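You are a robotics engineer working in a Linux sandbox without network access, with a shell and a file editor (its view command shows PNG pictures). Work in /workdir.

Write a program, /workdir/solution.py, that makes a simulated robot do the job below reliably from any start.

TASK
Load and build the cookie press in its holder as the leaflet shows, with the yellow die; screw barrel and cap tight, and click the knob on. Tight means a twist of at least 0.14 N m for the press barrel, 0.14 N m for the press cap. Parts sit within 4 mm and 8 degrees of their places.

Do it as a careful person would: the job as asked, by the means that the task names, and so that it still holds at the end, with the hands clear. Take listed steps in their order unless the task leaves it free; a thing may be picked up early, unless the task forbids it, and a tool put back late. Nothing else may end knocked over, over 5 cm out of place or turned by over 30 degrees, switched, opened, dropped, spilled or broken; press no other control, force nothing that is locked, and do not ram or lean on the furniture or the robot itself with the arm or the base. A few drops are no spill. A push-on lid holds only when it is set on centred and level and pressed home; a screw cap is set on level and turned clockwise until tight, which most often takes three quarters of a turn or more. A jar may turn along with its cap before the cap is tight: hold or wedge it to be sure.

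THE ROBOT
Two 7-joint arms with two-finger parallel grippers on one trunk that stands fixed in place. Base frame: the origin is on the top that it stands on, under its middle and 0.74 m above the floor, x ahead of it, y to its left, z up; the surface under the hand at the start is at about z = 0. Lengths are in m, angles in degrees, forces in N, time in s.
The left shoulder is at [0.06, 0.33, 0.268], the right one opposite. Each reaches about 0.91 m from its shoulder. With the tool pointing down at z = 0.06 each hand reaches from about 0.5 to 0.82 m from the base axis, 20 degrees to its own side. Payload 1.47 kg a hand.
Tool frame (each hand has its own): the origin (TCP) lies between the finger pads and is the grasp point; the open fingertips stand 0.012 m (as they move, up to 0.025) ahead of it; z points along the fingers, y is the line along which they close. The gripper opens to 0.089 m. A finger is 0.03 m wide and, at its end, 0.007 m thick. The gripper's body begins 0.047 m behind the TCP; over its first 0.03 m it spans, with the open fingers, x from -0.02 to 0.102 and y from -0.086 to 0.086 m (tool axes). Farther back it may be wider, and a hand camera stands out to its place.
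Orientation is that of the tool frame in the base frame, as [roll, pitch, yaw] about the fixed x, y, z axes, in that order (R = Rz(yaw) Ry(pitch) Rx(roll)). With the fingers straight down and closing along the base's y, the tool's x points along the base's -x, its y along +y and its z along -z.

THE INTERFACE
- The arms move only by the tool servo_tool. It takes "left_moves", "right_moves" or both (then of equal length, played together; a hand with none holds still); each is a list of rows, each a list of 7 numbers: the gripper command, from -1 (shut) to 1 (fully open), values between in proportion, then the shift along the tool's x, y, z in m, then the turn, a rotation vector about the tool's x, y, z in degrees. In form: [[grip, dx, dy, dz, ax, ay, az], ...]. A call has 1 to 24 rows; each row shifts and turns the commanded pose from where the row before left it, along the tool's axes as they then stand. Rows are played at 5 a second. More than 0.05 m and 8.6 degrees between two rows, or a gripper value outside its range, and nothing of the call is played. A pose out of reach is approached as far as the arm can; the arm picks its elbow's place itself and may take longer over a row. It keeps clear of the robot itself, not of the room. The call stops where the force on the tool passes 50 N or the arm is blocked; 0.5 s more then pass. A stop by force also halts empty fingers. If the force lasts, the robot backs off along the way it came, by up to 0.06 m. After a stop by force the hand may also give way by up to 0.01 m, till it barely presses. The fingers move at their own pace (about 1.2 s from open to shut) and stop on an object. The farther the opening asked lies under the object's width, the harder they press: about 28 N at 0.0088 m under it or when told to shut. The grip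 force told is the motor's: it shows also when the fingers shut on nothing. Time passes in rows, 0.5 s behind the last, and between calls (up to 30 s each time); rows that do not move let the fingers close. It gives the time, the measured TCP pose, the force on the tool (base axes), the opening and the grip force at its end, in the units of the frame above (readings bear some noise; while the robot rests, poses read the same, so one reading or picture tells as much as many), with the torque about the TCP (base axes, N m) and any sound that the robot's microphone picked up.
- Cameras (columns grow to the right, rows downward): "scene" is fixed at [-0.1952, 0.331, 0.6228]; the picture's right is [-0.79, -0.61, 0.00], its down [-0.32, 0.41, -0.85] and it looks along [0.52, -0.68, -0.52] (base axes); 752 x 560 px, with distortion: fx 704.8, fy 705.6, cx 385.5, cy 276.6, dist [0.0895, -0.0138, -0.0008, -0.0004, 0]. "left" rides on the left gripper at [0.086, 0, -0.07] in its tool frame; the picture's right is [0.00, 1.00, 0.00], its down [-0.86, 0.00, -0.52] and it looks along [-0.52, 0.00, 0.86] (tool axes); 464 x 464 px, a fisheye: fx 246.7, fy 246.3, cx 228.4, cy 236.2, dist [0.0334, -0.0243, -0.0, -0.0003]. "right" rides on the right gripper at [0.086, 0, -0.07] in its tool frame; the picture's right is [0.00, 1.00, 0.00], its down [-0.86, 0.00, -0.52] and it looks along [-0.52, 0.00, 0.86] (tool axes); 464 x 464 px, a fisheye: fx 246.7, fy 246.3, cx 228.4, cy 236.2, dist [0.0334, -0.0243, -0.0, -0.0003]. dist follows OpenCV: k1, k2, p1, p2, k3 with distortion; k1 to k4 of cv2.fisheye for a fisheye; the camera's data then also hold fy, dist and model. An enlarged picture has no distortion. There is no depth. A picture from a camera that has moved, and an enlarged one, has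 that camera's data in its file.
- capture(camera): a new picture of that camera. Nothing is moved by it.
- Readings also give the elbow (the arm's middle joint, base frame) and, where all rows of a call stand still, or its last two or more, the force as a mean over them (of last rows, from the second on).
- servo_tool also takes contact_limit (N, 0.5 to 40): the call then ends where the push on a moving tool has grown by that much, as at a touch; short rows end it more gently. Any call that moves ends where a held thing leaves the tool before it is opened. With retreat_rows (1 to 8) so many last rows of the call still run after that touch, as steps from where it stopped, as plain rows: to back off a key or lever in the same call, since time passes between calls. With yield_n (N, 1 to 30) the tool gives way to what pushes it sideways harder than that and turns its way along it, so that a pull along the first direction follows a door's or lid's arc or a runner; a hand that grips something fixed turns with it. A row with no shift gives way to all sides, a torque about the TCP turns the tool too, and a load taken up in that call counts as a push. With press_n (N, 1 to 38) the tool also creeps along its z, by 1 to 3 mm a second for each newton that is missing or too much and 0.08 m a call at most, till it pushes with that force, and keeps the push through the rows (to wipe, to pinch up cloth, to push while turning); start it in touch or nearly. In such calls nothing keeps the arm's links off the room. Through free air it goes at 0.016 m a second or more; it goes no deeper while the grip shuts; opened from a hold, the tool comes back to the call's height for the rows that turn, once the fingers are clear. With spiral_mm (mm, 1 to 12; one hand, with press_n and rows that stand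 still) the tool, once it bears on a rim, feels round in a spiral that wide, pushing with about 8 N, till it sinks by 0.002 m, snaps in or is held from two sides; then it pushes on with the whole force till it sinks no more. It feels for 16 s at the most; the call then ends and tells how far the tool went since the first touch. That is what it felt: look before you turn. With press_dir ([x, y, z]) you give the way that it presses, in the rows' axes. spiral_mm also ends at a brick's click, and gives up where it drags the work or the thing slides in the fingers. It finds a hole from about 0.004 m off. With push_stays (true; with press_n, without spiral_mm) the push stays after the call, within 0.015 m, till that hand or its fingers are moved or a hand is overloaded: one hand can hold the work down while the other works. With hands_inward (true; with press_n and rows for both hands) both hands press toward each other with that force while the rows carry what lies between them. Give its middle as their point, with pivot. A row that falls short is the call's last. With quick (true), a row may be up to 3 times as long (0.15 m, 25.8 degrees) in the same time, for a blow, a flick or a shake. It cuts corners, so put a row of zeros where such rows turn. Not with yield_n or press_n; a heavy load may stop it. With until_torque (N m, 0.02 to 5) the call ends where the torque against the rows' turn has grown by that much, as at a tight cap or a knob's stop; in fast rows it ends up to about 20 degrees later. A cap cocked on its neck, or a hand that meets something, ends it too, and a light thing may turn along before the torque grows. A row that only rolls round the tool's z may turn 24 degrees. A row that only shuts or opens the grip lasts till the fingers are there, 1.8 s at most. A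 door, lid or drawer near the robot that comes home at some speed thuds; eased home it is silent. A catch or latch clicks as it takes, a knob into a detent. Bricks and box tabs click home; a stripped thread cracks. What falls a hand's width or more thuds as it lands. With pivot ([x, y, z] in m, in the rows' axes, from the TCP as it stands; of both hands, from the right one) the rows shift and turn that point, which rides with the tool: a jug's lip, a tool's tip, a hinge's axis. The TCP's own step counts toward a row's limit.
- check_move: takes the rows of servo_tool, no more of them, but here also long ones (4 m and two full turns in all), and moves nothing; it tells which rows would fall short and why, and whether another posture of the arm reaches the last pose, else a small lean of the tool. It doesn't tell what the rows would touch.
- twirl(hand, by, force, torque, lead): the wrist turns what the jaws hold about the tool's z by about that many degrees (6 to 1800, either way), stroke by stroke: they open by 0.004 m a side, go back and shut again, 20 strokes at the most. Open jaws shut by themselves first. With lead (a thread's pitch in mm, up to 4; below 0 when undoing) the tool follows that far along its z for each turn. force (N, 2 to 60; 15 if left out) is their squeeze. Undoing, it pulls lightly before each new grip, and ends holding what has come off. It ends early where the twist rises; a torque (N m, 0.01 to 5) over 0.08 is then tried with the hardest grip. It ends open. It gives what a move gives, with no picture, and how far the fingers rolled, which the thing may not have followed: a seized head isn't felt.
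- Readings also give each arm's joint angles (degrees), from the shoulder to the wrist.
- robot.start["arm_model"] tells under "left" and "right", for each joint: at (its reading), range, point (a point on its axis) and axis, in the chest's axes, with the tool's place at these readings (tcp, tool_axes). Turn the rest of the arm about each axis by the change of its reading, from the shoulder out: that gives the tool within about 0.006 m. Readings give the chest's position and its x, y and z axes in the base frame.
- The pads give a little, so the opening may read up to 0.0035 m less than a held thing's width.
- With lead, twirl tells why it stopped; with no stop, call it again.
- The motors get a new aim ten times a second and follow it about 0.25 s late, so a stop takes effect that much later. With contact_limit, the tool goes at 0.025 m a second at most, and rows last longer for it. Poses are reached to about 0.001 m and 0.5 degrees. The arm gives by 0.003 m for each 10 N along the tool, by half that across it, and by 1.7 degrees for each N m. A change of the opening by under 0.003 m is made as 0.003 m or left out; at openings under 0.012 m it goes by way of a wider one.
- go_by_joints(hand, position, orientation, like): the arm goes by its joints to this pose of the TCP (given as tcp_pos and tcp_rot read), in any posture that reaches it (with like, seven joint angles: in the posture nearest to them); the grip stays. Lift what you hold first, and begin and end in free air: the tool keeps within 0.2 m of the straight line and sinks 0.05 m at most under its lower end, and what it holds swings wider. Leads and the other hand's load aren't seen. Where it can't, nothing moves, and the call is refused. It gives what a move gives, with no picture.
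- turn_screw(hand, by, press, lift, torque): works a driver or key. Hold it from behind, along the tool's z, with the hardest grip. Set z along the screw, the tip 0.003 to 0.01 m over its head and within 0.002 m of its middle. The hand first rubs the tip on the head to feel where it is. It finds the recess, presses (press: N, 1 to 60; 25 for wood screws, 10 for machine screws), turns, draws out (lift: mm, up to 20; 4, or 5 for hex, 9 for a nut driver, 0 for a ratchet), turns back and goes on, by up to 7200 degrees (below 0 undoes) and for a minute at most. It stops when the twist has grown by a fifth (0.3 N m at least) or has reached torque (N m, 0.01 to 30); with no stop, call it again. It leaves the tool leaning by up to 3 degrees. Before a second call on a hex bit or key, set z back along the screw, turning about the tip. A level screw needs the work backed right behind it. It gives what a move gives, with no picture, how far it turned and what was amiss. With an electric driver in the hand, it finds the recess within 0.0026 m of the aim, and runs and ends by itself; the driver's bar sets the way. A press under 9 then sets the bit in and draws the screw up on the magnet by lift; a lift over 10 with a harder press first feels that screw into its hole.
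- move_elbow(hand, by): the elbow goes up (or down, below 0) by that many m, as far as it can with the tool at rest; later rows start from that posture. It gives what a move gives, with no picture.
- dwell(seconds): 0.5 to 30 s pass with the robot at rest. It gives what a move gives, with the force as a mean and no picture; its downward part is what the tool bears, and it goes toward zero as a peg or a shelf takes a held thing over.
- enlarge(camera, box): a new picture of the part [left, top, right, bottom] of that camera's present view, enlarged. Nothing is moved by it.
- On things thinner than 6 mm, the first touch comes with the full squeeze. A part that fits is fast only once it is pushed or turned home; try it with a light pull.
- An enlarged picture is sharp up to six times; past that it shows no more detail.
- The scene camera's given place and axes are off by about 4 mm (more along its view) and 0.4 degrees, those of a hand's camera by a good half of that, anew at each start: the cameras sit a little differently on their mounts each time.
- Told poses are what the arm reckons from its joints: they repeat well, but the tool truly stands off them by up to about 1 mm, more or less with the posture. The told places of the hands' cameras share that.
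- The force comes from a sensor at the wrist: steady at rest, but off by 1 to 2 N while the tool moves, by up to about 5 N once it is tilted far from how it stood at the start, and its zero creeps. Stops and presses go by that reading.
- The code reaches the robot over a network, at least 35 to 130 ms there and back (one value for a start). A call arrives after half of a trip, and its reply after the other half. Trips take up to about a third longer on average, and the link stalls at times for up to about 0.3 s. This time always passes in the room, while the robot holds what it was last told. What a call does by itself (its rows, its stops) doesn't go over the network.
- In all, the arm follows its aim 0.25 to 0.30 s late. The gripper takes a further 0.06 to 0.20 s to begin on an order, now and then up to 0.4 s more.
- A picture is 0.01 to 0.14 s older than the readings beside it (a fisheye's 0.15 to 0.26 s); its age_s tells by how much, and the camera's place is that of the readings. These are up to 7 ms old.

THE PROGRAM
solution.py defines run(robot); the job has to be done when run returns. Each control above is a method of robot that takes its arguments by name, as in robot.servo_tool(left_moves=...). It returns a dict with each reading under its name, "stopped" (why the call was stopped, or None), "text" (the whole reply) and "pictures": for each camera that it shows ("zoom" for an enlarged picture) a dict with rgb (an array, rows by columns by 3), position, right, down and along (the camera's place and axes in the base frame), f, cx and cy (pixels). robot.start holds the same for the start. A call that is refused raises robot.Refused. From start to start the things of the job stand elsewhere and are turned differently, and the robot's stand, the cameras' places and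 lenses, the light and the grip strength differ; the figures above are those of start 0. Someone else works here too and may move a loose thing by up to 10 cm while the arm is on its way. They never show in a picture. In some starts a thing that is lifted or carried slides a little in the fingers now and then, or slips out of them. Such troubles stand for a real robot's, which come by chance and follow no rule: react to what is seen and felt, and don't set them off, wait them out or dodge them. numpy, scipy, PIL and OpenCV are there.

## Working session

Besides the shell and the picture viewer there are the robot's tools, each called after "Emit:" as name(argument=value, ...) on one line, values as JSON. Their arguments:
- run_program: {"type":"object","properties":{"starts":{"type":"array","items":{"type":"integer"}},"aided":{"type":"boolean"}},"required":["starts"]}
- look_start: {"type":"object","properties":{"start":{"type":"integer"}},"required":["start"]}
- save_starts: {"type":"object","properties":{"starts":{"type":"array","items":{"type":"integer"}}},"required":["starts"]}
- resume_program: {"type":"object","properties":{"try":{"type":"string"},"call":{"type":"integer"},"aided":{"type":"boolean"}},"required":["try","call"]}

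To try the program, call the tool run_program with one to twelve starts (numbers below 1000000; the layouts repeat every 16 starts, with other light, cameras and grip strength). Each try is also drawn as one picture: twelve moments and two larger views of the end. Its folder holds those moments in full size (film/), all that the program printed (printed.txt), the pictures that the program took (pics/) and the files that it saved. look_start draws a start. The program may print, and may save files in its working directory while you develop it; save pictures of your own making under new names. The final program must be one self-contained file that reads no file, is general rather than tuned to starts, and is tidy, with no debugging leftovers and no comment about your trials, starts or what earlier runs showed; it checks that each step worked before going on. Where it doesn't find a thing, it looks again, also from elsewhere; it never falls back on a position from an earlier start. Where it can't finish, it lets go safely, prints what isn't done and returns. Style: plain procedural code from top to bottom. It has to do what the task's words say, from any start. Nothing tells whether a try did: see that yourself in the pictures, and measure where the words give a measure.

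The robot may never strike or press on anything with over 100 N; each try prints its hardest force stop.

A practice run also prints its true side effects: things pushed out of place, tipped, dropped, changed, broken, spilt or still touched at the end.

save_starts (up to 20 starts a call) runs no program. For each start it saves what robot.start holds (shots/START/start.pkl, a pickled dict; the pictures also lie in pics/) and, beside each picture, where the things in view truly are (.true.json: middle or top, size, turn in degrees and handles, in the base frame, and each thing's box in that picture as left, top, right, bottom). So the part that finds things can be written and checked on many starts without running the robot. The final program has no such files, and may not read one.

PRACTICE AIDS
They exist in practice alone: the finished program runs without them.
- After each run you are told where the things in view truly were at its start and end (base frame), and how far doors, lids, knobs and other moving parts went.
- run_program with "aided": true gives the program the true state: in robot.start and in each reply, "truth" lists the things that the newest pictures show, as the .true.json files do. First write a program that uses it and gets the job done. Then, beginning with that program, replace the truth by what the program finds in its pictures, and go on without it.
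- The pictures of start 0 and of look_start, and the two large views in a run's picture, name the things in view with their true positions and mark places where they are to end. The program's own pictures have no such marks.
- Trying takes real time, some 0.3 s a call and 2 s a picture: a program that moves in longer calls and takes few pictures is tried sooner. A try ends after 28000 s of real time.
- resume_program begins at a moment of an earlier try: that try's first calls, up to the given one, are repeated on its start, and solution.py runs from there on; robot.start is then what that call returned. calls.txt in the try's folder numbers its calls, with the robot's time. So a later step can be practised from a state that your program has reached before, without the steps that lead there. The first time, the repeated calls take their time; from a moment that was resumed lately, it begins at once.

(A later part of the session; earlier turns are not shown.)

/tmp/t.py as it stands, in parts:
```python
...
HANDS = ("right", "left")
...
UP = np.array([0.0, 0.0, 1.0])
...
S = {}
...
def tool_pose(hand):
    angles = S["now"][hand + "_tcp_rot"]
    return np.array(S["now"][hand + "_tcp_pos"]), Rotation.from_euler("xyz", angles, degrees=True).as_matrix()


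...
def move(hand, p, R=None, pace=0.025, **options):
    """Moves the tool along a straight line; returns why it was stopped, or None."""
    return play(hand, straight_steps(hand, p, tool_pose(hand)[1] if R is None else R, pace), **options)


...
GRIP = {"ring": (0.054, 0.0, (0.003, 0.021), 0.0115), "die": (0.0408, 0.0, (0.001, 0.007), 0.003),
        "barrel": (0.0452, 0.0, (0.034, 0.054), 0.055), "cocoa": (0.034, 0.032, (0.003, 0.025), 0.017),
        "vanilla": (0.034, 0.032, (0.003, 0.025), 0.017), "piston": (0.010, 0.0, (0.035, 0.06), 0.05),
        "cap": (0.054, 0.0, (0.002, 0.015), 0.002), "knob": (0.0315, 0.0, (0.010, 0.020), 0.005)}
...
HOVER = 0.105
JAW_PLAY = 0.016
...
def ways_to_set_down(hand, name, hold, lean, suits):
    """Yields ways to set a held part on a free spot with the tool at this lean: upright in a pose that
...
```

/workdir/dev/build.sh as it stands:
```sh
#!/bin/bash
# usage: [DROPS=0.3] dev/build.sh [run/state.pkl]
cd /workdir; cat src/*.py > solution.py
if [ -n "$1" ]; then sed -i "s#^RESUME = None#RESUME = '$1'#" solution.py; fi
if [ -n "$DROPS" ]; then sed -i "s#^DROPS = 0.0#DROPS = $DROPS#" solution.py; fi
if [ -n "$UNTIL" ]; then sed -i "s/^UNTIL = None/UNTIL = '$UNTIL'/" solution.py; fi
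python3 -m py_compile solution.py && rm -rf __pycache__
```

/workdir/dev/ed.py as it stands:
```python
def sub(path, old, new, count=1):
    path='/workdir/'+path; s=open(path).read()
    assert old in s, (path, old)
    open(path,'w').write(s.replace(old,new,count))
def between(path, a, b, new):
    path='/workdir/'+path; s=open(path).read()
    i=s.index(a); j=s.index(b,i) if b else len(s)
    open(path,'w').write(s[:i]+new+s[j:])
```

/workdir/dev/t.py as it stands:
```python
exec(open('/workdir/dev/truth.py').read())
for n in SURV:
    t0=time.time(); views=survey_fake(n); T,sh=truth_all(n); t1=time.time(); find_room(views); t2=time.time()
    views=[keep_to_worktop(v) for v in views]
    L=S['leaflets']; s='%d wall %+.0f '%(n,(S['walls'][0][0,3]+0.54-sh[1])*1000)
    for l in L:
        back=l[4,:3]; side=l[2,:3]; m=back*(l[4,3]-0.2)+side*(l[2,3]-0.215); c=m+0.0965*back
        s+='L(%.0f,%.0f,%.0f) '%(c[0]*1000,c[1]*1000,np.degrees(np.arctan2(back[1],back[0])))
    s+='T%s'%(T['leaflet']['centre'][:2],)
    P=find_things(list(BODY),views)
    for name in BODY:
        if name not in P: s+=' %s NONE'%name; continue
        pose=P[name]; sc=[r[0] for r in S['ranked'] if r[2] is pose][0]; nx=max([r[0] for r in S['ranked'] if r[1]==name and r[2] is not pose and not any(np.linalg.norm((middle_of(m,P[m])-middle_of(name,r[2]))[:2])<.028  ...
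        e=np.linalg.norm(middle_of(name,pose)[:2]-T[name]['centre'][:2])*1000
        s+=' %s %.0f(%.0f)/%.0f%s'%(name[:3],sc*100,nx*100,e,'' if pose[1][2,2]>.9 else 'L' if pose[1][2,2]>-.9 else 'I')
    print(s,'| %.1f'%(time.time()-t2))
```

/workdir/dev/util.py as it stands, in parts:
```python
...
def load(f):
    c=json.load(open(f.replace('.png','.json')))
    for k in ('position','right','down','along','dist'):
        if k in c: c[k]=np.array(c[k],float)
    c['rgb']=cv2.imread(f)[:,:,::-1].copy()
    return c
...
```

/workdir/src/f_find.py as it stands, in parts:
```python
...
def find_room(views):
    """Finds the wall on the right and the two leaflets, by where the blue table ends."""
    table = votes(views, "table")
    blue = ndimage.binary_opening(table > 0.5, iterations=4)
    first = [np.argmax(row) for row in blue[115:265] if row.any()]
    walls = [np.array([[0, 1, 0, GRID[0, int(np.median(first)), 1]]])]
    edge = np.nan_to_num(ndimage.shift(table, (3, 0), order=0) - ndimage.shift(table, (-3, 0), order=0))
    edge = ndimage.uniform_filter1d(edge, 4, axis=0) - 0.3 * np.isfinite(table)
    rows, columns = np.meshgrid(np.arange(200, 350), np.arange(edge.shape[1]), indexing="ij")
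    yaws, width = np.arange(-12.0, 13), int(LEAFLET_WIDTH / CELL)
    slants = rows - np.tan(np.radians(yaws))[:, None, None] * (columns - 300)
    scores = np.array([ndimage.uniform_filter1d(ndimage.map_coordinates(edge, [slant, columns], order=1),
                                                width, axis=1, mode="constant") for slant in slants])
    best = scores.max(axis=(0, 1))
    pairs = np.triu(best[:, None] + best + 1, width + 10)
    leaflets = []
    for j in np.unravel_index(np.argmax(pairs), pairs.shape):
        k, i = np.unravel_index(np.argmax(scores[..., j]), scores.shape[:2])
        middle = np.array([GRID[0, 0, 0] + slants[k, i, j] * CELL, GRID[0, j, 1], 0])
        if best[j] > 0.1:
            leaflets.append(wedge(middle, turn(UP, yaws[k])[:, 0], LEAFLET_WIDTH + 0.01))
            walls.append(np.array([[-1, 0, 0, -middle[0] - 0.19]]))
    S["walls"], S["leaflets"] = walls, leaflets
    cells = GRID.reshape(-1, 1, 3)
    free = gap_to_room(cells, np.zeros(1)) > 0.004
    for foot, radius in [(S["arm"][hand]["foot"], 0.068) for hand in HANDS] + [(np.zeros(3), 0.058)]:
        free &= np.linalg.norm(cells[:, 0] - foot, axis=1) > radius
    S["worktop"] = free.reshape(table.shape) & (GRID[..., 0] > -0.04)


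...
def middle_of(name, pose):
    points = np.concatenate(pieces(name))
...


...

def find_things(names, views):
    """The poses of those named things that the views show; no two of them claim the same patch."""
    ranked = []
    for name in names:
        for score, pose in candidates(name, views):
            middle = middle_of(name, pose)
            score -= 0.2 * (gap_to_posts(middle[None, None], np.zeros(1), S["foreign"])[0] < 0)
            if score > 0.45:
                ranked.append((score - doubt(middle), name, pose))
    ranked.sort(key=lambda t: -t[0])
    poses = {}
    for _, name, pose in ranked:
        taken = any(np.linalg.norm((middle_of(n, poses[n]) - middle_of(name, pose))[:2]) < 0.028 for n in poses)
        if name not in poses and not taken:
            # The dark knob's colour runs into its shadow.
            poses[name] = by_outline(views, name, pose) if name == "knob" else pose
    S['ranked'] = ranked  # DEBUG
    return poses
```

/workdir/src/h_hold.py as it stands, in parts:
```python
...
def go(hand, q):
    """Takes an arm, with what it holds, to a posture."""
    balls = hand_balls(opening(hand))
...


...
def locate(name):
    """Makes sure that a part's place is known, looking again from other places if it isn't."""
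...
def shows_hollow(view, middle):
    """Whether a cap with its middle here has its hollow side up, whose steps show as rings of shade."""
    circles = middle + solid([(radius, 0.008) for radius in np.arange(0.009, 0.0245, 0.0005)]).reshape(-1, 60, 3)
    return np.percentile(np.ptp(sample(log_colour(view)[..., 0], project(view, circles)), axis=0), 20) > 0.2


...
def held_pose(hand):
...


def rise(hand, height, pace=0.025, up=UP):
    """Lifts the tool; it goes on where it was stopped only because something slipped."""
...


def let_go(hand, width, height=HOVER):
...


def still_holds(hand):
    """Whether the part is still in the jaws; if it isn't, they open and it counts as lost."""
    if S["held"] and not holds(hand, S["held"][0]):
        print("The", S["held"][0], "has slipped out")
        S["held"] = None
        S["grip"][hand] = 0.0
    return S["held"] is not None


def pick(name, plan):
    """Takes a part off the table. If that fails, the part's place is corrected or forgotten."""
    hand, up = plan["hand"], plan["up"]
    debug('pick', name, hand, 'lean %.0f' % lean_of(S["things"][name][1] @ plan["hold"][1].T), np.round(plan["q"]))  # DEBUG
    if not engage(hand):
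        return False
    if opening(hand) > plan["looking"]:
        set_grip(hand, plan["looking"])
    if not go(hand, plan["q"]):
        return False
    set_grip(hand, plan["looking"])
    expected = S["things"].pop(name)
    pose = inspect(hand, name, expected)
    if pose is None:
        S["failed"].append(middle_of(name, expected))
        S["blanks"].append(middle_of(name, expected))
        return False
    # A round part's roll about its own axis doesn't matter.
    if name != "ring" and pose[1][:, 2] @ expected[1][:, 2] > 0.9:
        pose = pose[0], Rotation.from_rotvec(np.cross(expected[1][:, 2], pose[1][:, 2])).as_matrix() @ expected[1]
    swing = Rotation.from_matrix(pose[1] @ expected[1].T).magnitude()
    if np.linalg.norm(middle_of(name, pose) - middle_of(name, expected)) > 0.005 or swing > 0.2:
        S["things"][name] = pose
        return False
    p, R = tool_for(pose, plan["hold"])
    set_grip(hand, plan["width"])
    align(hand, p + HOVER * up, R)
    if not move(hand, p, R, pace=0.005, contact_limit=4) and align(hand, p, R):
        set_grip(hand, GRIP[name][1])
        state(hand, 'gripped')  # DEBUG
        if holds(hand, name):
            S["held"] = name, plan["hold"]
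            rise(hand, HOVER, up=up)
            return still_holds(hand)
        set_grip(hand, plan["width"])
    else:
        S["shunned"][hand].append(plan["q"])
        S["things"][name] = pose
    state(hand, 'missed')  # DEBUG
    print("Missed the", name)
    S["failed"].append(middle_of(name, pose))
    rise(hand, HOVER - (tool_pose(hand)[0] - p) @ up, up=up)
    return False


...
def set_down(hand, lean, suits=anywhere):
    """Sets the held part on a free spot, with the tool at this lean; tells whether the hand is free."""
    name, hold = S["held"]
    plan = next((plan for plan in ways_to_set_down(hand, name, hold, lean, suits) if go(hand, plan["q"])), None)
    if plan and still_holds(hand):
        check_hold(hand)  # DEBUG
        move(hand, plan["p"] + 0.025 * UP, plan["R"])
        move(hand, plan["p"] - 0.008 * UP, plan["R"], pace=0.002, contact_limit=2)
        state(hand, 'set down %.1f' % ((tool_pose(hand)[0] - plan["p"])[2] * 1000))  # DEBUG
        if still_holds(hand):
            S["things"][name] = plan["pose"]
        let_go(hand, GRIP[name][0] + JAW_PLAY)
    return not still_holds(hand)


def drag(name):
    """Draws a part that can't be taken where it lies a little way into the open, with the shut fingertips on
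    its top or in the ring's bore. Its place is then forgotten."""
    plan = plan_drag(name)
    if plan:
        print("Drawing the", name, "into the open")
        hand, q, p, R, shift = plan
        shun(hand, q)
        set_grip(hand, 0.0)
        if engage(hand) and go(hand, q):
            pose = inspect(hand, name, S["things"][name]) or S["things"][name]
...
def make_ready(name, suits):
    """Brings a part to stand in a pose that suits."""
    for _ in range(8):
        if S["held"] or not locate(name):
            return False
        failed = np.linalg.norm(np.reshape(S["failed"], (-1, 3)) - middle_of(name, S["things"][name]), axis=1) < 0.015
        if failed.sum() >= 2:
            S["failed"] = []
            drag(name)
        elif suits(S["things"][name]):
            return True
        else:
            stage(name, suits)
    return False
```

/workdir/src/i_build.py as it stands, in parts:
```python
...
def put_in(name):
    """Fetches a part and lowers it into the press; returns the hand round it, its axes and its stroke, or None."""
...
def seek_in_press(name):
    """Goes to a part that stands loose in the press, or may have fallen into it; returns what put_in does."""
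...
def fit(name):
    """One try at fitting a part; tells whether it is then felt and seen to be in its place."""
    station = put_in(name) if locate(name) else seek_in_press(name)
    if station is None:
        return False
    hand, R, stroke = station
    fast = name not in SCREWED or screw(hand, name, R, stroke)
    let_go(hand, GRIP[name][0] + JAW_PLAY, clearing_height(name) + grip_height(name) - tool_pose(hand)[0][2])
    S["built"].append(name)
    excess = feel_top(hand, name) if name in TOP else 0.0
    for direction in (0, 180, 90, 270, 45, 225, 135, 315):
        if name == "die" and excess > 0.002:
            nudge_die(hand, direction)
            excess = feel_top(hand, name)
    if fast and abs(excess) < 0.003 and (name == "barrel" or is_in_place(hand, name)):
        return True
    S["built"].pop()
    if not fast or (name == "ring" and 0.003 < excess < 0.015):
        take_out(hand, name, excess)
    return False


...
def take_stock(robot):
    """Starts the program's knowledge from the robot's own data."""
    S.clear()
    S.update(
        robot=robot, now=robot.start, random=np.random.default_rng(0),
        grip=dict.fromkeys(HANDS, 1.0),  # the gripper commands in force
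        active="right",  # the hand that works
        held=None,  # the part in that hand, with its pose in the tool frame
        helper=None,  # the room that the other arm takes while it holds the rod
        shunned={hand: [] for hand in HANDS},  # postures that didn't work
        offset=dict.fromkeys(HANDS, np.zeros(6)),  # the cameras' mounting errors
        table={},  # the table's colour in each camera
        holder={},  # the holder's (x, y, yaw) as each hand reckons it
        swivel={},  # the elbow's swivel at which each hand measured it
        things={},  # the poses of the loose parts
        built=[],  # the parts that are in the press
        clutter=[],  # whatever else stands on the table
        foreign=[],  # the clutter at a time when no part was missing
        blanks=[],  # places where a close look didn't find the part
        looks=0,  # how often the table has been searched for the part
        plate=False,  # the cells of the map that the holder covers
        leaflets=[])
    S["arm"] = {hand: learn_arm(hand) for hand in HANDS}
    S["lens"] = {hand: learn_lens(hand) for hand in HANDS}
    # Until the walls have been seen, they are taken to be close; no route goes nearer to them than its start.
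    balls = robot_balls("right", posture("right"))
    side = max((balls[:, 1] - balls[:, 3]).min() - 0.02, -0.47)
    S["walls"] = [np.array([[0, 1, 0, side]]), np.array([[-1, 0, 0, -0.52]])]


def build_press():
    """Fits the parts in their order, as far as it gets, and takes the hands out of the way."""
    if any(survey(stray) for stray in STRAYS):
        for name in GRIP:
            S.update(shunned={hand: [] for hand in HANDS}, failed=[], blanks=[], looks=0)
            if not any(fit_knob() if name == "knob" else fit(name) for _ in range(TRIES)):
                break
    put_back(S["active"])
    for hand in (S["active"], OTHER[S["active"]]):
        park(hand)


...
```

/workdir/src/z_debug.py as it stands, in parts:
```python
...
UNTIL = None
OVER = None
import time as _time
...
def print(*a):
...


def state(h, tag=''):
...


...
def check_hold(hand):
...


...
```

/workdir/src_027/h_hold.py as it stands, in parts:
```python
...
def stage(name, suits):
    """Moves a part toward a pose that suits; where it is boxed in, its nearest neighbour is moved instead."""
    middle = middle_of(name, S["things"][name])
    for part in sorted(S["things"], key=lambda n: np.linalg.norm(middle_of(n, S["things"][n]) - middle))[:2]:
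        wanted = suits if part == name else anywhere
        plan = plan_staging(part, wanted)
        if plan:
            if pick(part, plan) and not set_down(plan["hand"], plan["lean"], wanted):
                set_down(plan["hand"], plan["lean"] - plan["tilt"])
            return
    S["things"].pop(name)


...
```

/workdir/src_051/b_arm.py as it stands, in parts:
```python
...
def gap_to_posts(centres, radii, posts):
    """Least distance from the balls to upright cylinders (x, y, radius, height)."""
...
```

```bash
cd /workdir && grep -h "set down" runs/04*/log.txt runs/05*/log.txt | awk '{print int($4+100.5)-100}' | sort -n | uniq -c; sed -n 1,200p src/c_move.py; grep -n "PRINT\|INJECT\|things\|dragged\|====" runs/054_start322/log.txt | cut -c1-170 | sed -n '/piston/,$p' | tail -50
```

```text
      1 -4
      3 -3
      5 -2
     34 -1
     96 0
     28 1
      3 2
      6 3
      4 4
      1 5
      1 8
      1 15
      1 36
      1 40

# ---------------------------------------------------------------- moving

def call(control, **arguments):
    """Calls one of the robot's controls and keeps its readings."""
    reply = getattr(S["robot"], control)(**arguments)
    if "left_tcp_pos" in reply:
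        S["now"] = reply
    return reply


def tool_pose(hand):
    angles = S["now"][hand + "_tcp_rot"]
    return np.array(S["now"][hand + "_tcp_pos"]), Rotation.from_euler("xyz", angles, degrees=True).as_matrix()


def posture(hand):
    return np.array(S["now"][hand + "_joint angles"])


def opening(hand):
    return S["now"][hand + "_width"]


def play(hand, steps, **options):
    """Plays steps (shift, turn) with the present grip; returns why it was stopped, or None."""
    rows = [[S["grip"][hand]] + [float(x) for x in step] for step in steps]
    for first in range(0, len(rows), 24):
        reply = call("servo_tool", **{hand + "_moves": rows[first:first + 24]}, **options)
        if reply["stopped"]:
            return reply["stopped"]
    return None


def set_grip(hand, width, rows=1):
    S["grip"][hand] = float(np.clip(2 * width / FULL_OPENING - 1, -1, 1))
    play(hand, np.zeros((rows, 6)))


def straight_steps(hand, p, R, pace):
    """The steps (shift, turn) of a straight line to a pose, none longer than pace."""
    p0, R0 = tool_pose(hand)
    swing = Rotation.from_matrix(R0.T @ R).as_rotvec(degrees=True)
    count = int(max(np.linalg.norm(p - p0) / pace, np.linalg.norm(swing) / 8)) + 1
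    axes = R0 @ Rotation.from_rotvec(np.arange(count)[:, None] * swing / count, degrees=True).as_matrix()
    return [np.r_[Ri.T @ (p - p0), swing] / count for Ri in axes]


def move(hand, p, R=None, pace=0.025, **options):
    """Moves the tool along a straight line; returns why it was stopped, or None."""
    return play(hand, straight_steps(hand, p, tool_pose(hand)[1] if R is None else R, pace), **options)


def align(hand, p, R):
    """Moves the tool to a near pose and takes out what error is left; tells whether it is there."""
    for _ in range(4):
        p0, R0 = tool_pose(hand)
        if np.linalg.norm(p - p0) < 0.0003 and Rotation.from_matrix(R0.T @ R).magnitude() < 0.005:
            break
        if move(hand, p, R):
            break
    return np.linalg.norm(p - tool_pose(hand)[0]) < 0.002


def is_clear(hand, corners, scene, need):
    """Which of some routes, given by their corner postures (route, corner, joint), keep the room needed."""
    share = np.linspace(0, 1, 26)[1:, None]
    q = corners[:, :-1, None] * (1 - share) + corners[:, 1:, None] * share
    return np.all(clearances(hand, q.reshape(-1, 7), *scene) >= need, axis=0).reshape(len(corners), -1).all(1)


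def find_route(hand, goal, balls, posts, direct):
    """Corner postures of a clear way through joint space that keeps the hand up, or None."""
    start = posture(hand)
    tcp, tool, _ = forward(hand, [start, goal])
    lowest = (np.einsum("nj,kj->nk", tool[:, 2], balls[:, :3]) + tcp[:, 2:] - balls[:, 3]).min()
    scene = balls, posts, other_arm(hand), max(min(S["headroom"], lowest - 0.006), 0.001)
    need = np.minimum(0.003, clearances(hand, [start, goal], *scene).min(1, keepdims=True) - 0.001)
    if direct and is_clear(hand, np.array([[start, goal]]), scene, need)[0]:
        return [goal]
    for shares, spread in (([0.5], 8), ([0.5], 18), ([0.1, 0.9], 12), ([0.5], 30), ([0.1, 0.9], 22), ([0.2, 0.8], 35)):
        vias = start + np.array(shares)[:, None] * (goal - start)
        vias = vias + S["random"].normal(size=(400, len(shares), 7)) * spread * [1, 1, 1, 1, 1, 1, 2.5]
        vias = np.clip(vias, S["arm"][hand]["low"], S["arm"][hand]["high"])
        vias = vias[clearance(hand, vias.reshape(-1, 7), *scene).reshape(400, -1).min(1) > 0.01][:60]
        if len(vias):
            routes = np.concatenate([np.tile(start, (len(vias), 1, 1)), vias, np.tile(goal, (len(vias), 1, 1))], 1)
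            length = np.linalg.norm(np.diff(routes, axis=1) * [1, 1, 1, 1, 1, 1, 0.4], axis=2).sum(1)
            length[~is_clear(hand, routes, scene, need)] = np.inf
            if np.isfinite(length.min()):
                return list(routes[np.argmin(length), 1:])
    return None


def other_arm(hand):
    """The other arm as it stands now."""
    return berth(OTHER[hand], posture(OTHER[hand]), opening(OTHER[hand]))


def follow(hand, route):
    """Takes the arm along a route in short legs, shorter with a load; returns why it was stopped, or None."""
    for corner in route:
        start = posture(hand)
        length = np.linalg.norm(np.diff(forward(hand, np.linspace(start, corner, 8))[0], axis=0), axis=1).sum()
        count = int(max(*np.abs(corner - start) / [35, 35, 35, 35, 45, 45, 170], length / 0.07 if S["held"] else 0)) + 1
        for q in np.linspace(start, corner, count + 1)[1:]:
            tcp, tool, _ = forward(hand, q)
            angles = Rotation.from_matrix(tool[0]).as_euler("xyz", degrees=True)
            reply = call("go_by_joints", hand=hand, position=tcp[0].tolist(), orientation=angles.tolist(),
                         like=q.tolist())
            if reply["stopped"]:
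                return reply["stopped"]
    return None


def shun(hand, q):
    """Keeps later plans for this part away from a posture, at every roll of the wrist."""
    S["shunned"][hand].append(np.r_[q[:6], np.nan])


def travel(hand, goal, balls, posts):
    """Takes the arm to a posture through free air; tells whether it got there."""
    for direct in (True, False, False):
        route = find_route(hand, np.asarray(goal, float), balls, posts, direct)
        try:
            if route:
                return not follow(hand, route)
        except S["robot"].Refused:
            debug('REFUSED', hand, np.round(posture(hand)), np.round(goal))  # DEBUG
            continue
    debug('NO WAY', hand, np.round(posture(hand)), np.round(goal))  # DEBUG
    shun(hand, goal)
    return False
42:[189] things cap 388 -562 1; vanilla 359 -459 1; piston 142 -260 1; cocoa 430 -281 1; knob 418 -378 1; barrel 370 -217 0;
57:[235] ==== barrel 366.0
58:[235] PRINT Looking for the barrel
59:[259] things cap 388 -562 1; vanilla 359 -459 1; piston 142 -260 1; cocoa 430 -281 1; knob 418 -378 1; barrel 114 -520 0;
82:[312] PRINT The barrel's thread doesn't take; turning it end for end
85:[321] ==== barrel 500.0
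105:[408] ==== cocoa 642.9
114:[437] ==== vanilla 681.8
123:[468] ==== piston 720.5
143:[513] INJECTED DROP piston [ 327. -290.  198.] [  3. -10.]
144:[514] PRINT The piston has slipped out
145:[514] ==== piston 783.5
146:[514] PRINT Looking for the piston
147:[537] things cap 388 -562 1; knob 418 -378 1; piston 408 431 1;
152:[541] ==== piston 821.1
153:[541] PRINT Looking for the piston
154:[566] things cap 388 -562 1; knob 418 -378 1; piston 248 439 1;
160:[574] ==== piston 867.6
161:[574] PRINT Looking for the piston
162:[599] things cap 388 -562 1; knob 418 -378 1; piston 329 441 1;
169:[606] ==== piston 910.7
170:[606] PRINT Looking for the piston
171:[631] things cap 388 -562 1; knob 418 -378 1; piston 410 433 1;
179:[638] ==== piston 956.1
180:[638] PRINT Looking for the piston
181:[663] things cap 388 -562 1; knob 418 -378 1; piston 248 438 1;
186:[671] ==== piston 1001.4
187:[671] PRINT Looking for the piston
188:[696] things cap 388 -562 1; knob 418 -378 1; piston 328 441 1;
195:[703] ==== piston 1046.8
196:[703] PRINT Looking for the piston
197:[728] things cap 388 -562 1; knob 418 -378 1; piston 408 432 1;
198:[728] PRINT Drawing the piston into the open
206:[737] dragged 55.4 l [0.428, 0.3972, 0.0892] yaw 14.9 F [0.5, 0.0, 2.4] Tz 0.03 w 0.0 17.7  
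207:[738] PRINT Looking for the piston
208:[763] things cap 388 -562 1; knob 418 -378 1; piston 413 431 1;
215:[770] ==== piston 1148.2
216:[770] PRINT Looking for the piston
217:[795] things cap 388 -562 1; knob 418 -378 1; piston 248 440 1;
223:[803] ==== piston 1193.0
224:[803] PRINT Looking for the piston
225:[828] things cap 388 -562 1; knob 418 -378 1; piston 329 442 1;
233:[835] ==== piston 1238.5
234:[835] PRINT Looking for the piston
235:[860] things cap 388 -562 1; knob 418 -378 1; piston 411 432 1;
241:[867] ==== piston 1282.5
242:[867] PRINT Looking for the piston
243:[892] things cap 388 -562 1; knob 418 -378 1; piston 247 440 1;
262:[900] PRINT Had to stop: until
263:[900] PRINT Not fitted: piston, cap, knob
```

```bash
cd /workdir && python3 - <<'E'
exec(open('/workdir/dev/ed.py').read())
sub('src/h_hold.py','''axis=0), 20) > 0.2''','''axis=0), 20) > 0.14''')
sub('src/h_hold.py','''        print("The", S["held"][0], "has slipped out")
        S["held"] = None
''','''        print("The", S["held"][0], "has slipped out")
        S["fallen in"] = np.linalg.norm(held_pose(hand)[0][:2] - S["holder"][hand][:2]) < 0.03
        S["held"] = None
''')
sub('src/h_hold.py','''def pick(name, plan):''','''def note_trouble(name, pose, weight):
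    """Keeps count of where a part couldn't be taken; at a weight of 1 in all, it is drawn away from there."""
    S["troubles"].append((middle_of(name, pose), weight))


def pick(name, plan):''')
sub('src/h_hold.py','''        S["failed"].append(middle_of(name, expected))
''','''        note_trouble(name, expected, 0.5)
''')
sub('src/h_hold.py','''        S["things"][name] = pose
        return False
    p, R = tool_for''','''        note_trouble(name, pose, 0.15)
        S["things"][name] = pose
        return False
    p, R = tool_for''')
sub('src/h_hold.py','''    S["failed"].append(middle_of(name, pose))
''','''    note_trouble(name, pose, 0.5)
''')
sub('src/h_hold.py','''        failed = np.linalg.norm(np.reshape(S["failed"], (-1, 3)) - middle_of(name, S["things"][name]), axis=1) < 0.015
        if failed.sum() >= 2:
            S["failed"] = []
''','''        middle = middle_of(name, S["things"][name])
        if sum(weight for place, weight in S["troubles"] if np.linalg.norm(place - middle) < 0.015) >= 1:
            S["troubles"] = []
''')
sub('src/h_hold.py','''    """Sets the held part on a free spot, with the tool at this lean; tells whether the hand is free."""
    name, hold = S["held"]
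    plan = next((plan for plan in ways_to_set_down(hand, name, hold, lean, suits) if go(hand, plan["q"])), None)
    if plan and still_holds(hand):
        check_hold(hand)  # DEBUG
        move(hand, plan["p"] + 0.025 * UP, plan["R"])
        move(hand, plan["p"] - 0.008 * UP, plan["R"], pace=0.002, contact_limit=2)
        state(hand, 'set down %.1f' % ((tool_pose(hand)[0] - plan["p"])[2] * 1000))  # DEBUG
        if still_holds(hand):
            S["things"][name] = plan["pose"]
        let_go(hand, GRIP[name][0] + JAW_PLAY)
    return not still_holds(hand)
''','''    """Sets the held part on a free spot, with the tool at this lean; tells whether the hand is free.

    Where the part touches too high, something else has come to stand there, and another spot is tried.
    """
    name, hold = S["held"]
    for highest in (0.006, HOVER):
        plan = next((plan for plan in ways_to_set_down(hand, name, hold, lean, suits) if go(hand, plan["q"])), None)
        if not (plan and still_holds(hand)):
            break
        check_hold(hand)  # DEBUG
        if not move(hand, plan["p"] + 0.025 * UP, plan["R"], pace=0.005, contact_limit=4):
            move(hand, plan["p"] - 0.008 * UP, plan["R"], pace=0.002, contact_limit=2)
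        excess = tool_pose(hand)[0][2] - plan["p"][2]
        state(hand, 'set down %.1f' % (excess * 1000))  # DEBUG
        if still_holds(hand) and excess > highest:
            S["clutter"] = S["clutter"] + [(*middle_of(name, plan["pose"])[:2], 0.04, excess + 0.01)]
            rise(hand, HOVER - excess)
            continue
        if S["held"]:
            S["things"][name] = plan["pose"]
        let_go(hand, GRIP[name][0] + JAW_PLAY)
        break
    return not still_holds(hand)
''')
sub('src/i_build.py','''failed=[], blanks=[], looks=0)''','''troubles=[], blanks=[], looks=0)''')
sub('src/i_build.py','''    station = put_in(name) if locate(name) else seek_in_press(name)
''','''    fallen_in, S["fallen in"] = S["fallen in"], False
    station = put_in(name) if not fallen_in and locate(name) else seek_in_press(name)
''')
sub('src/f_find.py','''    for foot, radius in [(S["arm"][hand]["foot"], 0.068) for hand in HANDS] + [(np.zeros(3), 0.058)]:
        free &= np.linalg.norm(cells[:, 0] - foot, axis=1) > radius
''','''    feet = [S["arm"][hand]["foot"] for hand in HANDS]
    plugs = [foot - [0.06, 0, 0] for foot in feet]
    for middle, radius in zip(feet + plugs + [np.zeros(3)], (0.068, 0.068, 0.05, 0.05, 0.058)):
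        free &= np.linalg.norm(cells[:, 0] - middle, axis=1) > radius
''')
sub('src/f_find.py','''            score -= 0.2 * (gap_to_posts(middle[None, None], np.zeros(1), S["foreign"])[0] < 0)
''','''            score -= 0.2 * (gap_to_posts(middle[None, None], np.zeros(1), S["foreign"])[0] < 0)
            score -= 0.15 * (min(np.linalg.norm(view["eye"] - middle) for view in views) > 0.5)
''')
E
sed -i 's/S\["fallen in"\]/S["fallen_in"]/g' src/h_hold.py src/i_build.py
python3 - <<'E'
exec(open('/workdir/dev/ed.py').read())
sub('src/i_build.py','''        helper=None,  #''','''        fallen_in=False,  # whether that part has just slipped out right over the press
        helper=None,  #''')
sub('src/i_build.py','''        blanks=[],  # places''','''        troubles=[],  # places where the part couldn't be taken, each with a weight
        blanks=[],  # places''')
sub('src/f_find.py','''    feet = [S["arm"][hand]["foot"] for hand in HANDS]
    plugs = [foot - [0.06, 0, 0] for foot in feet]
    for middle, radius in zip(feet + plugs''','''    bases = [S["arm"][hand]["foot"] for hand in HANDS]
    plugs = [base - [0.06, 0, 0] for base in bases]
    for middle, radius in zip(bases + plugs''')
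E
grep -n '"failed"\|failed=' -r src dev/*.py; grep -n "foot" src/b_arm.py; python3 -c "
import pickle,glob
for f in sorted(glob.glob('/workdir/runs/054_start3*/s*_ring.pkl'))[::2]:
    s=pickle.load(open(f,'rb')); print(f[14:26],s['arm']['right']['foot'].round(3),s['arm']['left']['foot'].round(3),s['holder']['right'].round(3))
"
```

```text
dev/final_051.py:1371:        S["failed"].append(middle_of(name, expected))
dev/final_051.py:1395:    S["failed"].append(middle_of(name, pose))
dev/final_051.py:1458:        failed = np.linalg.norm(np.reshape(S["failed"], (-1, 3)) - middle_of(name, S["things"][name]), axis=1) < 0.015
dev/final_051.py:1460:            S["failed"] = []
dev/final_051.py:1930:            S.update(shunned={hand: [] for hand in HANDS}, failed=[], blanks=[], looks=0)
32:    arm["foot"] = arm["points"][0] * [1, 1, 0]
36:        balls += [(link, *(arm["foot"] + p), radius) for p in np.linspace(a, b, count)]
69:    wrist = p - 0.25 * R[:, :, 2] - arm["foot"]
054_start320 [ 0.06 -0.33  0.  ] [0.06 0.33 0.  ] [ 0.328 -0.189  0.011]
054_start320 [ 0.06 -0.33  0.  ] [0.06 0.33 0.  ] [ 0.328 -0.189  0.011]
054_start322 [ 0.06 -0.33  0.  ] [0.06 0.33 0.  ] [ 0.327 -0.29   0.166]
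054_start324 [ 0.06 -0.33  0.  ] [0.06 0.33 0.  ] [ 0.328 -0.191 -0.164]
054_start325 [ 0.06 -0.33  0.  ] [0.06 0.33 0.  ] [ 0.327 -0.191 -0.253]
054_start326 [ 0.06 -0.33  0.  ] [0.06 0.33 0.  ] [ 0.277 -0.14   0.009]
054_start330 [ 0.06 -0.33  0.  ] [0.06 0.33 0.  ] [ 0.227 -0.14  -0.079]
054_start332 [ 0.06 -0.33  0.  ] [0.06 0.33 0.  ] [ 0.328 -0.19   0.134]
054_start335 [ 0.06 -0.33  0.  ] [0.06 0.33 0.  ] [ 0.329 -0.191 -0.203]
```

```bash
cd /workdir && python3 - <<'E'
exec(open('/workdir/dev/ed.py').read())
sub('src/f_find.py','''            score -= 0.2 * (gap_to_posts(middle[None, None], np.zeros(1), S["foreign"])[0] < 0)
            score -= 0.15 * (min(np.linalg.norm(view["eye"] - middle) for view in views) > 0.5)
''','''            score -= 0.2 * seems_foreign(middle)
''')
sub('src/f_find.py','''def find_things(names, views):''','''def seems_foreign(middle):
    """Whether a place is far from the job, or was taken by something else while no part was missing."""
    far = any(np.linalg.norm(middle[:2] - holder[:2]) > 0.5 for holder in S["holder"].values())
    return far or gap_to_posts(middle[None, None], np.zeros(1), S["foreign"])[0] < 0


def find_things(names, views):''')
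E
grep -n "PRINT\|INJECT\|things\|dragged\|====\|felt" runs/054_start325/log.txt | cut -c1-150 | sed -n '/cocoa/,$p' | sed -n 1,60p;  grep -n "PRINT\|INJECT\|things\|dragged\|====\|felt" runs/054_start335/log.txt | cut -c1-150 | sed -n '/==== piston/,$p' | sed -n 1,20p
```

```text
5:[50] things barrel 301 -73 0; cap 358 -430 1; vanilla 279 -400 1; die 180 -310 1; piston 452 -330 1; ring 189 -71 1; knob 440 -39 1; cocoa 458 -260 
6:[50] ==== ring 76.7
13:[77] felt ring 0.4 r [0.3279, -0.1906, 0.0578] yaw -90.2 F [-0.2, -0.2, 1.1] Tz 0.02 w 0.0441 0.1 stopped in row 4 (right hand): the force 
16:[81] ==== die 122.0
29:[136] felt die -0.2 l [0.3285, -0.1905, 0.0481] yaw -60.0 F [0.3, 0.0, 1.1] Tz 0.01 w 0.0 22.1 stopped in row 6 (left hand): the force  
32:[140] ==== barrel 207.3
44:[172] felt barrel 5.6 l [0.3279, -0.1903, 0.1427] yaw 14.8 F [-0.3, -0.1, 1.0] Tz 0.01 w 0.038 0.0 stopped in row 24 (left hand): the force 
56:[217] felt barrel -0.2 l [0.3283, -0.1906, 0.1369] yaw -172.0 F [0.1, 0.0, 0.8] Tz 0.0 w 0.038 0.0 stopped in row 6 (left hand): the force  
57:[218] ==== cocoa 329.9
63:[243] INJECTED DROP cocoa [ 327. -190.  177.] [-9. 16.]
64:[252] PRINT The cocoa has slipped out
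65:[252] ==== cocoa 372.1
66:[252] PRINT Looking for the cocoa
67:[276] things cap 358 -430 1; vanilla 279 -400 1; piston 452 -330 1; knob 440 -39 1;
68:[276] PRINT Looking for the cocoa
69:[302] things cap 358 -430 1; vanilla 279 -400 1; piston 452 -330 1; knob 440 -39 1;
70:[302] PRINT Looking for the cocoa
71:[329] things cap 358 -430 1; vanilla 279 -400 1; piston 452 -330 1; knob 440 -39 1;
74:[336] ==== cocoa 488.4
75:[336] PRINT Looking for the cocoa
76:[361] things cap 358 -430 1; vanilla 279 -400 1; piston 452 -330 1; knob 440 -39 1;
77:[361] PRINT Looking for the cocoa
78:[386] things cap 358 -430 1; vanilla 279 -400 1; piston 452 -330 1; knob 440 -39 1;
79:[386] PRINT Looking for the cocoa
80:[411] things cap 358 -430 1; vanilla 279 -400 1; piston 452 -330 1; knob 440 -39 1;
83:[417] ==== cocoa 600.9
84:[417] PRINT Looking for the cocoa
85:[442] things cap 358 -430 1; vanilla 279 -400 1; piston 452 -330 1; knob 440 -39 1;
86:[442] PRINT Looking for the cocoa
87:[466] things cap 358 -430 1; vanilla 279 -400 1; piston 452 -330 1; knob 440 -39 1;
88:[466] PRINT Looking for the cocoa
89:[490] things cap 358 -430 1; vanilla 279 -400 1; piston 452 -330 1; knob 440 -39 1;
92:[496] ==== cocoa 710.8
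93:[496] PRINT Looking for the cocoa
94:[521] things cap 358 -430 1; vanilla 279 -400 1; piston 452 -330 1; knob 440 -39 1;
95:[521] PRINT Looking for the cocoa
96:[546] things cap 358 -430 1; vanilla 279 -400 1; piston 452 -330 1; knob 440 -39 1;
97:[546] PRINT Looking for the cocoa
98:[573] things cap 358 -430 1; vanilla 279 -400 1; piston 452 -330 1; knob 440 -39 1; cocoa 341 -152 1;
99:[573] PRINT Drawing the cocoa into the open
107:[580] dragged -28.3 r [0.3281, -0.1099, 0.0419] yaw -45.0 F [0.5, -0.4, 2.0] Tz -0.01 w 0.0 22.6  
108:[581] PRINT Looking for the cocoa
109:[606] things cap 358 -430 1; vanilla 279 -400 1; piston 452 -330 1; knob 440 -39 1;
110:[606] PRINT Looking for the cocoa
111:[632] things cap 358 -430 1; vanilla 279 -400 1; piston 452 -330 1; knob 440 -39 1; cocoa 341 -153 1;
112:[632] PRINT Drawing the cocoa into the open
118:[641] dragged -26.4 r [0.3288, -0.1107, 0.0438] yaw -44.9 F [0.6, -0.5, 2.1] Tz -0.02 w 0.0 22.6  
119:[642] PRINT Looking for the cocoa
120:[668] things cap 358 -430 1; vanilla 279 -400 1; piston 452 -330 1; knob 440 -39 1;
121:[668] PRINT Looking for the cocoa
122:[693] things cap 358 -430 1; vanilla 279 -400 1; piston 452 -330 1; knob 440 -39 1;
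137:[693] PRINT Had to stop: until
138:[693] PRINT Not fitted: cocoa, vanilla, piston, cap, knob
92:[333] ==== piston 508.8
100:[357] INJECTED DROP piston [ 329. -190.  198.] [ 2. 13.]
101:[358] PRINT The piston has slipped out
102:[358] ==== piston 545.9
103:[358] PRINT Looking for the piston
104:[382] things cap 197 -80 1; knob 121 -422 1;
105:[382] PRINT Looking for the piston
106:[408] things cap 197 -80 1; knob 121 -422 1; piston 374 -233 1;
109:[412] ==== piston 623.4
110:[412] PRINT Looking for the piston
111:[437] things cap 197 -80 1; knob 121 -422 1;
112:[437] PRINT Looking for the piston
113:[462] things cap 197 -80 1; knob 121 -422 1;
114:[462] PRINT Looking for the piston
115:[487] things cap 197 -80 1; knob 121 -422 1;
118:[493] ==== piston 743.9
119:[493] PRINT Looking for the piston
120:[518] things cap 197 -80 1; knob 121 -422 1;
121:[518] PRINT Looking for the piston
122:[546] things cap 197 -80 1; knob 121 -422 1;
```

```bash
cd /workdir && grep -H -B4 -A3 "set down \(3[0-9]\|40\|[5-8]\)\.[0-9]" runs/04*/log.txt runs/05*/log.txt | cut -c6-200
```

```text
043_start2/log.txt-[230] lowered barrel to 62.7 r [0.3234, -0.2998, 0.1145] yaw -74.7 F [1.4, -0.9, 0.3] Tz -0.01 w 0.0447 24.1 stopped in row 3 (right hand): the force 
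043_start2/log.txt-[236] lowered barrel to 27.4 r [0.3293, -0.2984, 0.1079] yaw -74.8 F [0.9, -1.9, -0.5] Tz -0.01 w 0.0447 24.1  
043_start2/log.txt-[236] PRINT The barrel's thread doesn't take; turning it end for end
043_start2/log.txt-[242]    truth hold barrel error [0.6 0.2 1.3] tilt 92 yaw -144.0 true slide [-0.6 -0.5  1.1]
043_start2/log.txt:[244] set down 5.2 r [0.2485, -0.2333, 0.0352] yaw 140.1 F [0.3, -1.3, -0.4] Tz -0.11 w 0.0447 23.7 stopped in row 12 (right hand): the forc 
043_start2/log.txt-[246] ==== barrel 345.1
043_start2/log.txt-[246] pick barrel right lean -45 [ 80. -34.   2. 169. -37.  76. 141.]
043_start2/log.txt-[251] inspect barrel score 0.98 support 0.87 [ 221.4 -207.8   22.2] up 0.0

045_start211/log.txt-[206]    truth inspect piston error [-0.9  0.6  0. ] tilt 0 yaw 19.0 
045_start211/log.txt-[217] gripped r [0.2742, -0.4151, 0.0538] yaw -45.0 F [-0.2, -0.4, -0.2] Tz 0.0 w 0.0099 27.9  
045_start211/log.txt-[220]    truth hold piston error [-0.7  0.1 -1.3] tilt 0 yaw 23.0 true slide [ 0.6 -0.3 -1.3]
045_start211/log.txt-[221] INJECTED DROP piston [ 330. -420.  140.]
045_start211/log.txt:[223] set down 40.2 r [0.3369, -0.4223, 0.0947] yaw -39.7 F [-0.5, -0.1, -0.1] Tz 0.0 w 0.0 22.0 stopped in row 2 (right hand): the force 
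045_start211/log.txt-[223] PRINT The piston has slipped out
045_start211/log.txt-[225] PRINT Drawing the barrel into the open
045_start211/log.txt-[228] inspect barrel score 0.95 support 0.71 [ 218.1 -337.3   22.2] up 0.0

048_start332/log.txt-[509] inspect piston score 0.92 support 0.82 [ 189.5 -296.8   35. ] up 1.0
048_start332/log.txt-[509]    truth inspect piston error [-0.5  0.2  0. ] tilt 0 yaw -140.0 
048_start332/log.txt-[520] gripped l [0.1914, -0.296, 0.055] yaw 15.1 F [-0.1, -0.3, -0.5] Tz -0.02 w 0.0101 25.6  
048_start332/log.txt-[524]    truth hold piston error [-0.  -0.4  8.2] tilt 0 yaw 163.0 true slide [ 1.9 -0.3  7.9]
048_start332/log.txt:[526] set down 7.9 l [0.2116, -0.1917, 0.0626] yaw -39.9 F [-0.2, -0.7, -0.1] Tz -0.03 w 0.0101 26.0 stopped in row 11 (left hand): the force 
048_start332/log.txt-[528] pick piston left lean -0 [ 49.  18.  28. 105. -10.  60.  41.]
048_start332/log.txt-[531] inspect piston score 0.86 support 0.69 [ 210.6 -190.4   35. ] up 1.0
048_start332/log.txt-[531] inspect piston score 0.86 support 0.69 [ 210.6 -190.5   35. ] up 1.0

054_start326/log.txt-[448] lowered barrel to 26.7 l [0.2872, -0.1342, 0.0772] yaw 30.2 F [2.2, -0.4, -1.6] Tz -0.19 w 0.0452 23.9  
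054_start326/log.txt-[448] PRINT The barrel's thread doesn't take; turning it end for end
054_start326/log.txt-[456]    truth hold barrel error [-0.5 -0.8  1.1] tilt 90 yaw 61.0 true slide [-0.6 -1.   0.8]
054_start326/log.txt-[458] STOPPED servo_tool stopped in row 1 (left hand): the held thing left the tool; the commanded pose is now the measured one
054_start326/log.txt:[458] set down 36.1 l [0.2656, -0.269, 0.0696] yaw -40.1 F [-3.5, -0.5, 15.4] Tz 0.17 w 0.0216 19.2 stopped in row 1 (left hand): the held t 
054_start326/log.txt-[458] PRINT The barrel has slipped out
054_start326/log.txt-[460] ==== barrel 712.5
054_start326/log.txt-[460] PRINT Looking for the barrel
```

```bash
cd /workdir && sed -i 's/for highest in (0.006, HOVER):/for highest in (0.01, 0.02, HOVER):/' src/h_hold.py && ls runs/054_start320 | grep -v "^d[0-9]\|^s[0-9]"; grep -h "^OVER\|^DROPS" runs/054_start320/*.py 2>/dev/null; cat dev/t16.py | head -40
```

```text
calls.txt
film
film.png
log.txt
pics
printed.txt
solution.py
DROPS = 0.0
OVER = dict(ring=0.3, die=0.6, barrel=0.25, cocoa=0.2, vanilla=0.15, piston=0.3, cap=0.3)
exec(open('/workdir/dev/truth.py').read())
for n in SURV:
    views=survey_fake(n); S.update(foreign=[],blanks=[],shunned={h:[] for h in HANDS}); find_room(views); views=[keep_to_worktop(v) for v in views]
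    P=find_things(list(BODY),views); T,sh=truth_all(n); s='%d wall %.3f: '%(n,S['walls'][0][0,3])
    for name in BODY:
        if name not in P: s+=' %s MISSING'%name; continue
        sc=[r[0] for r in S['ranked'] if r[1]==name]
        e=np.linalg.norm(middle_of(name,P[name])[:2]-T[name]['centre'][:2])*1000 if name in T else -1
        s+=' %s %.0f/%.0f e%.0f u%.0f'%(name[:3],sc[0]*100,100*(sc[1] if len(sc)>1 else 0),e,P[name][1][2,2])
    print(s, 'front', [round(-w[0,3],3) for w in S['walls'][1:]],flush=True)
```

```bash
cd /workdir && DROPS=0.15 dev/build.sh && sed -i 's/^OVER = None/OVER = dict(ring=0.2, die=0.3, barrel=0.2, cocoa=0.2, vanilla=0.15, piston=0.3, cap=0.4)/' solution.py && grep -n "^OVER\|^DROPS" solution.py && cat src/[a-i]_*.py dev/t16.py | sed 's/^for n in SURV:/for n in list(SURV)[:6]:/' > /tmp/t.py && timeout 500 python3 /tmp/t.py
```

```text
2042:DROPS = 0.15
2044:OVER = dict(ring=0.2, die=0.3, barrel=0.2, cocoa=0.2, vanilla=0.15, piston=0.3, cap=0.4)Traceback (most recent call last):
  File "/tmp/t.py", line 2040, in <module>
    views=survey_fake(n); S.update(foreign=[],blanks=[],shunned={h:[] for h in HANDS}); find_room(views); views=[keep_to_worktop(v) for v in views]
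                                                                                                                 ~~~~~~~~~~~~~~~^^^
  File "/tmp/t.py", line 731, in keep_to_worktop
    behind = sample((S["worktop"] | (S["plate"] & (S["looks"] > 3))).astype(np.float32), cells)
                                     ~^^^^^^^^^
KeyError: 'plate'
```

```bash
cd /workdir && sed -i 's/S.update(foreign=\[\],blanks=\[\],/S.update(foreign=[],blanks=[],plate=False,looks=0,holder={},/' dev/t16.py && cat src/[a-i]_*.py dev/t16.py | sed 's/^for n in SURV:/for n in list(SURV)[:4]:/' > /tmp/t.py && timeout 500 python3 /tmp/t.py
```

```text
16 wall -0.532:  hol 93/50 e0 u1 rin 76/67 e1 u1 die 90/50 e0 u1 bar 88/0 e1 u0 coc 78/0 e0 u1 van 88/0 e1 u1 pis 82/51 e1 u1 cap 91/64 e1 u1 kno 66/44 e2 u1 front [np.float64(0.717), np.float64(0.716)]
17 wall -0.528:  hol 92/51 e1 u1 rin 80/55 e0 u1 die 89/50 e2 u1 bar 90/62 e1 u0 coc 77/59 e3 u1 van 88/0 e2 u1 pis 81/50 e3 u1 cap 92/64 e2 u1 kno 75/37 e2 u1 front [np.float64(0.711), np.float64(0.716)]
18 wall -0.626:  hol 86/77 e2 u1 rin 67/59 e3 u1 die 76/61 e1 u1 bar 83/47 e1 u0 coc 72/0 e1 u1 van 75/0 e3 u1 pis 74/65 e2 u1 cap 81/69 e6 u1 kno 63/37 e2 u1 front [np.float64(0.705), np.float64(0.71)]
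19 wall -0.630:  hol 92/58 e1 u1 rin 76/53 e1 u1 die 91/65 e2 u1 bar 94/50 e1 u0 coc 75/0 e2 u1 van 86/0 e2 u1 pis 84/69 e1 u1 cap 93/72 e2 u1 kno 70/0 e5 u1 front [np.float64(0.71), np.float64(0.712)]
```

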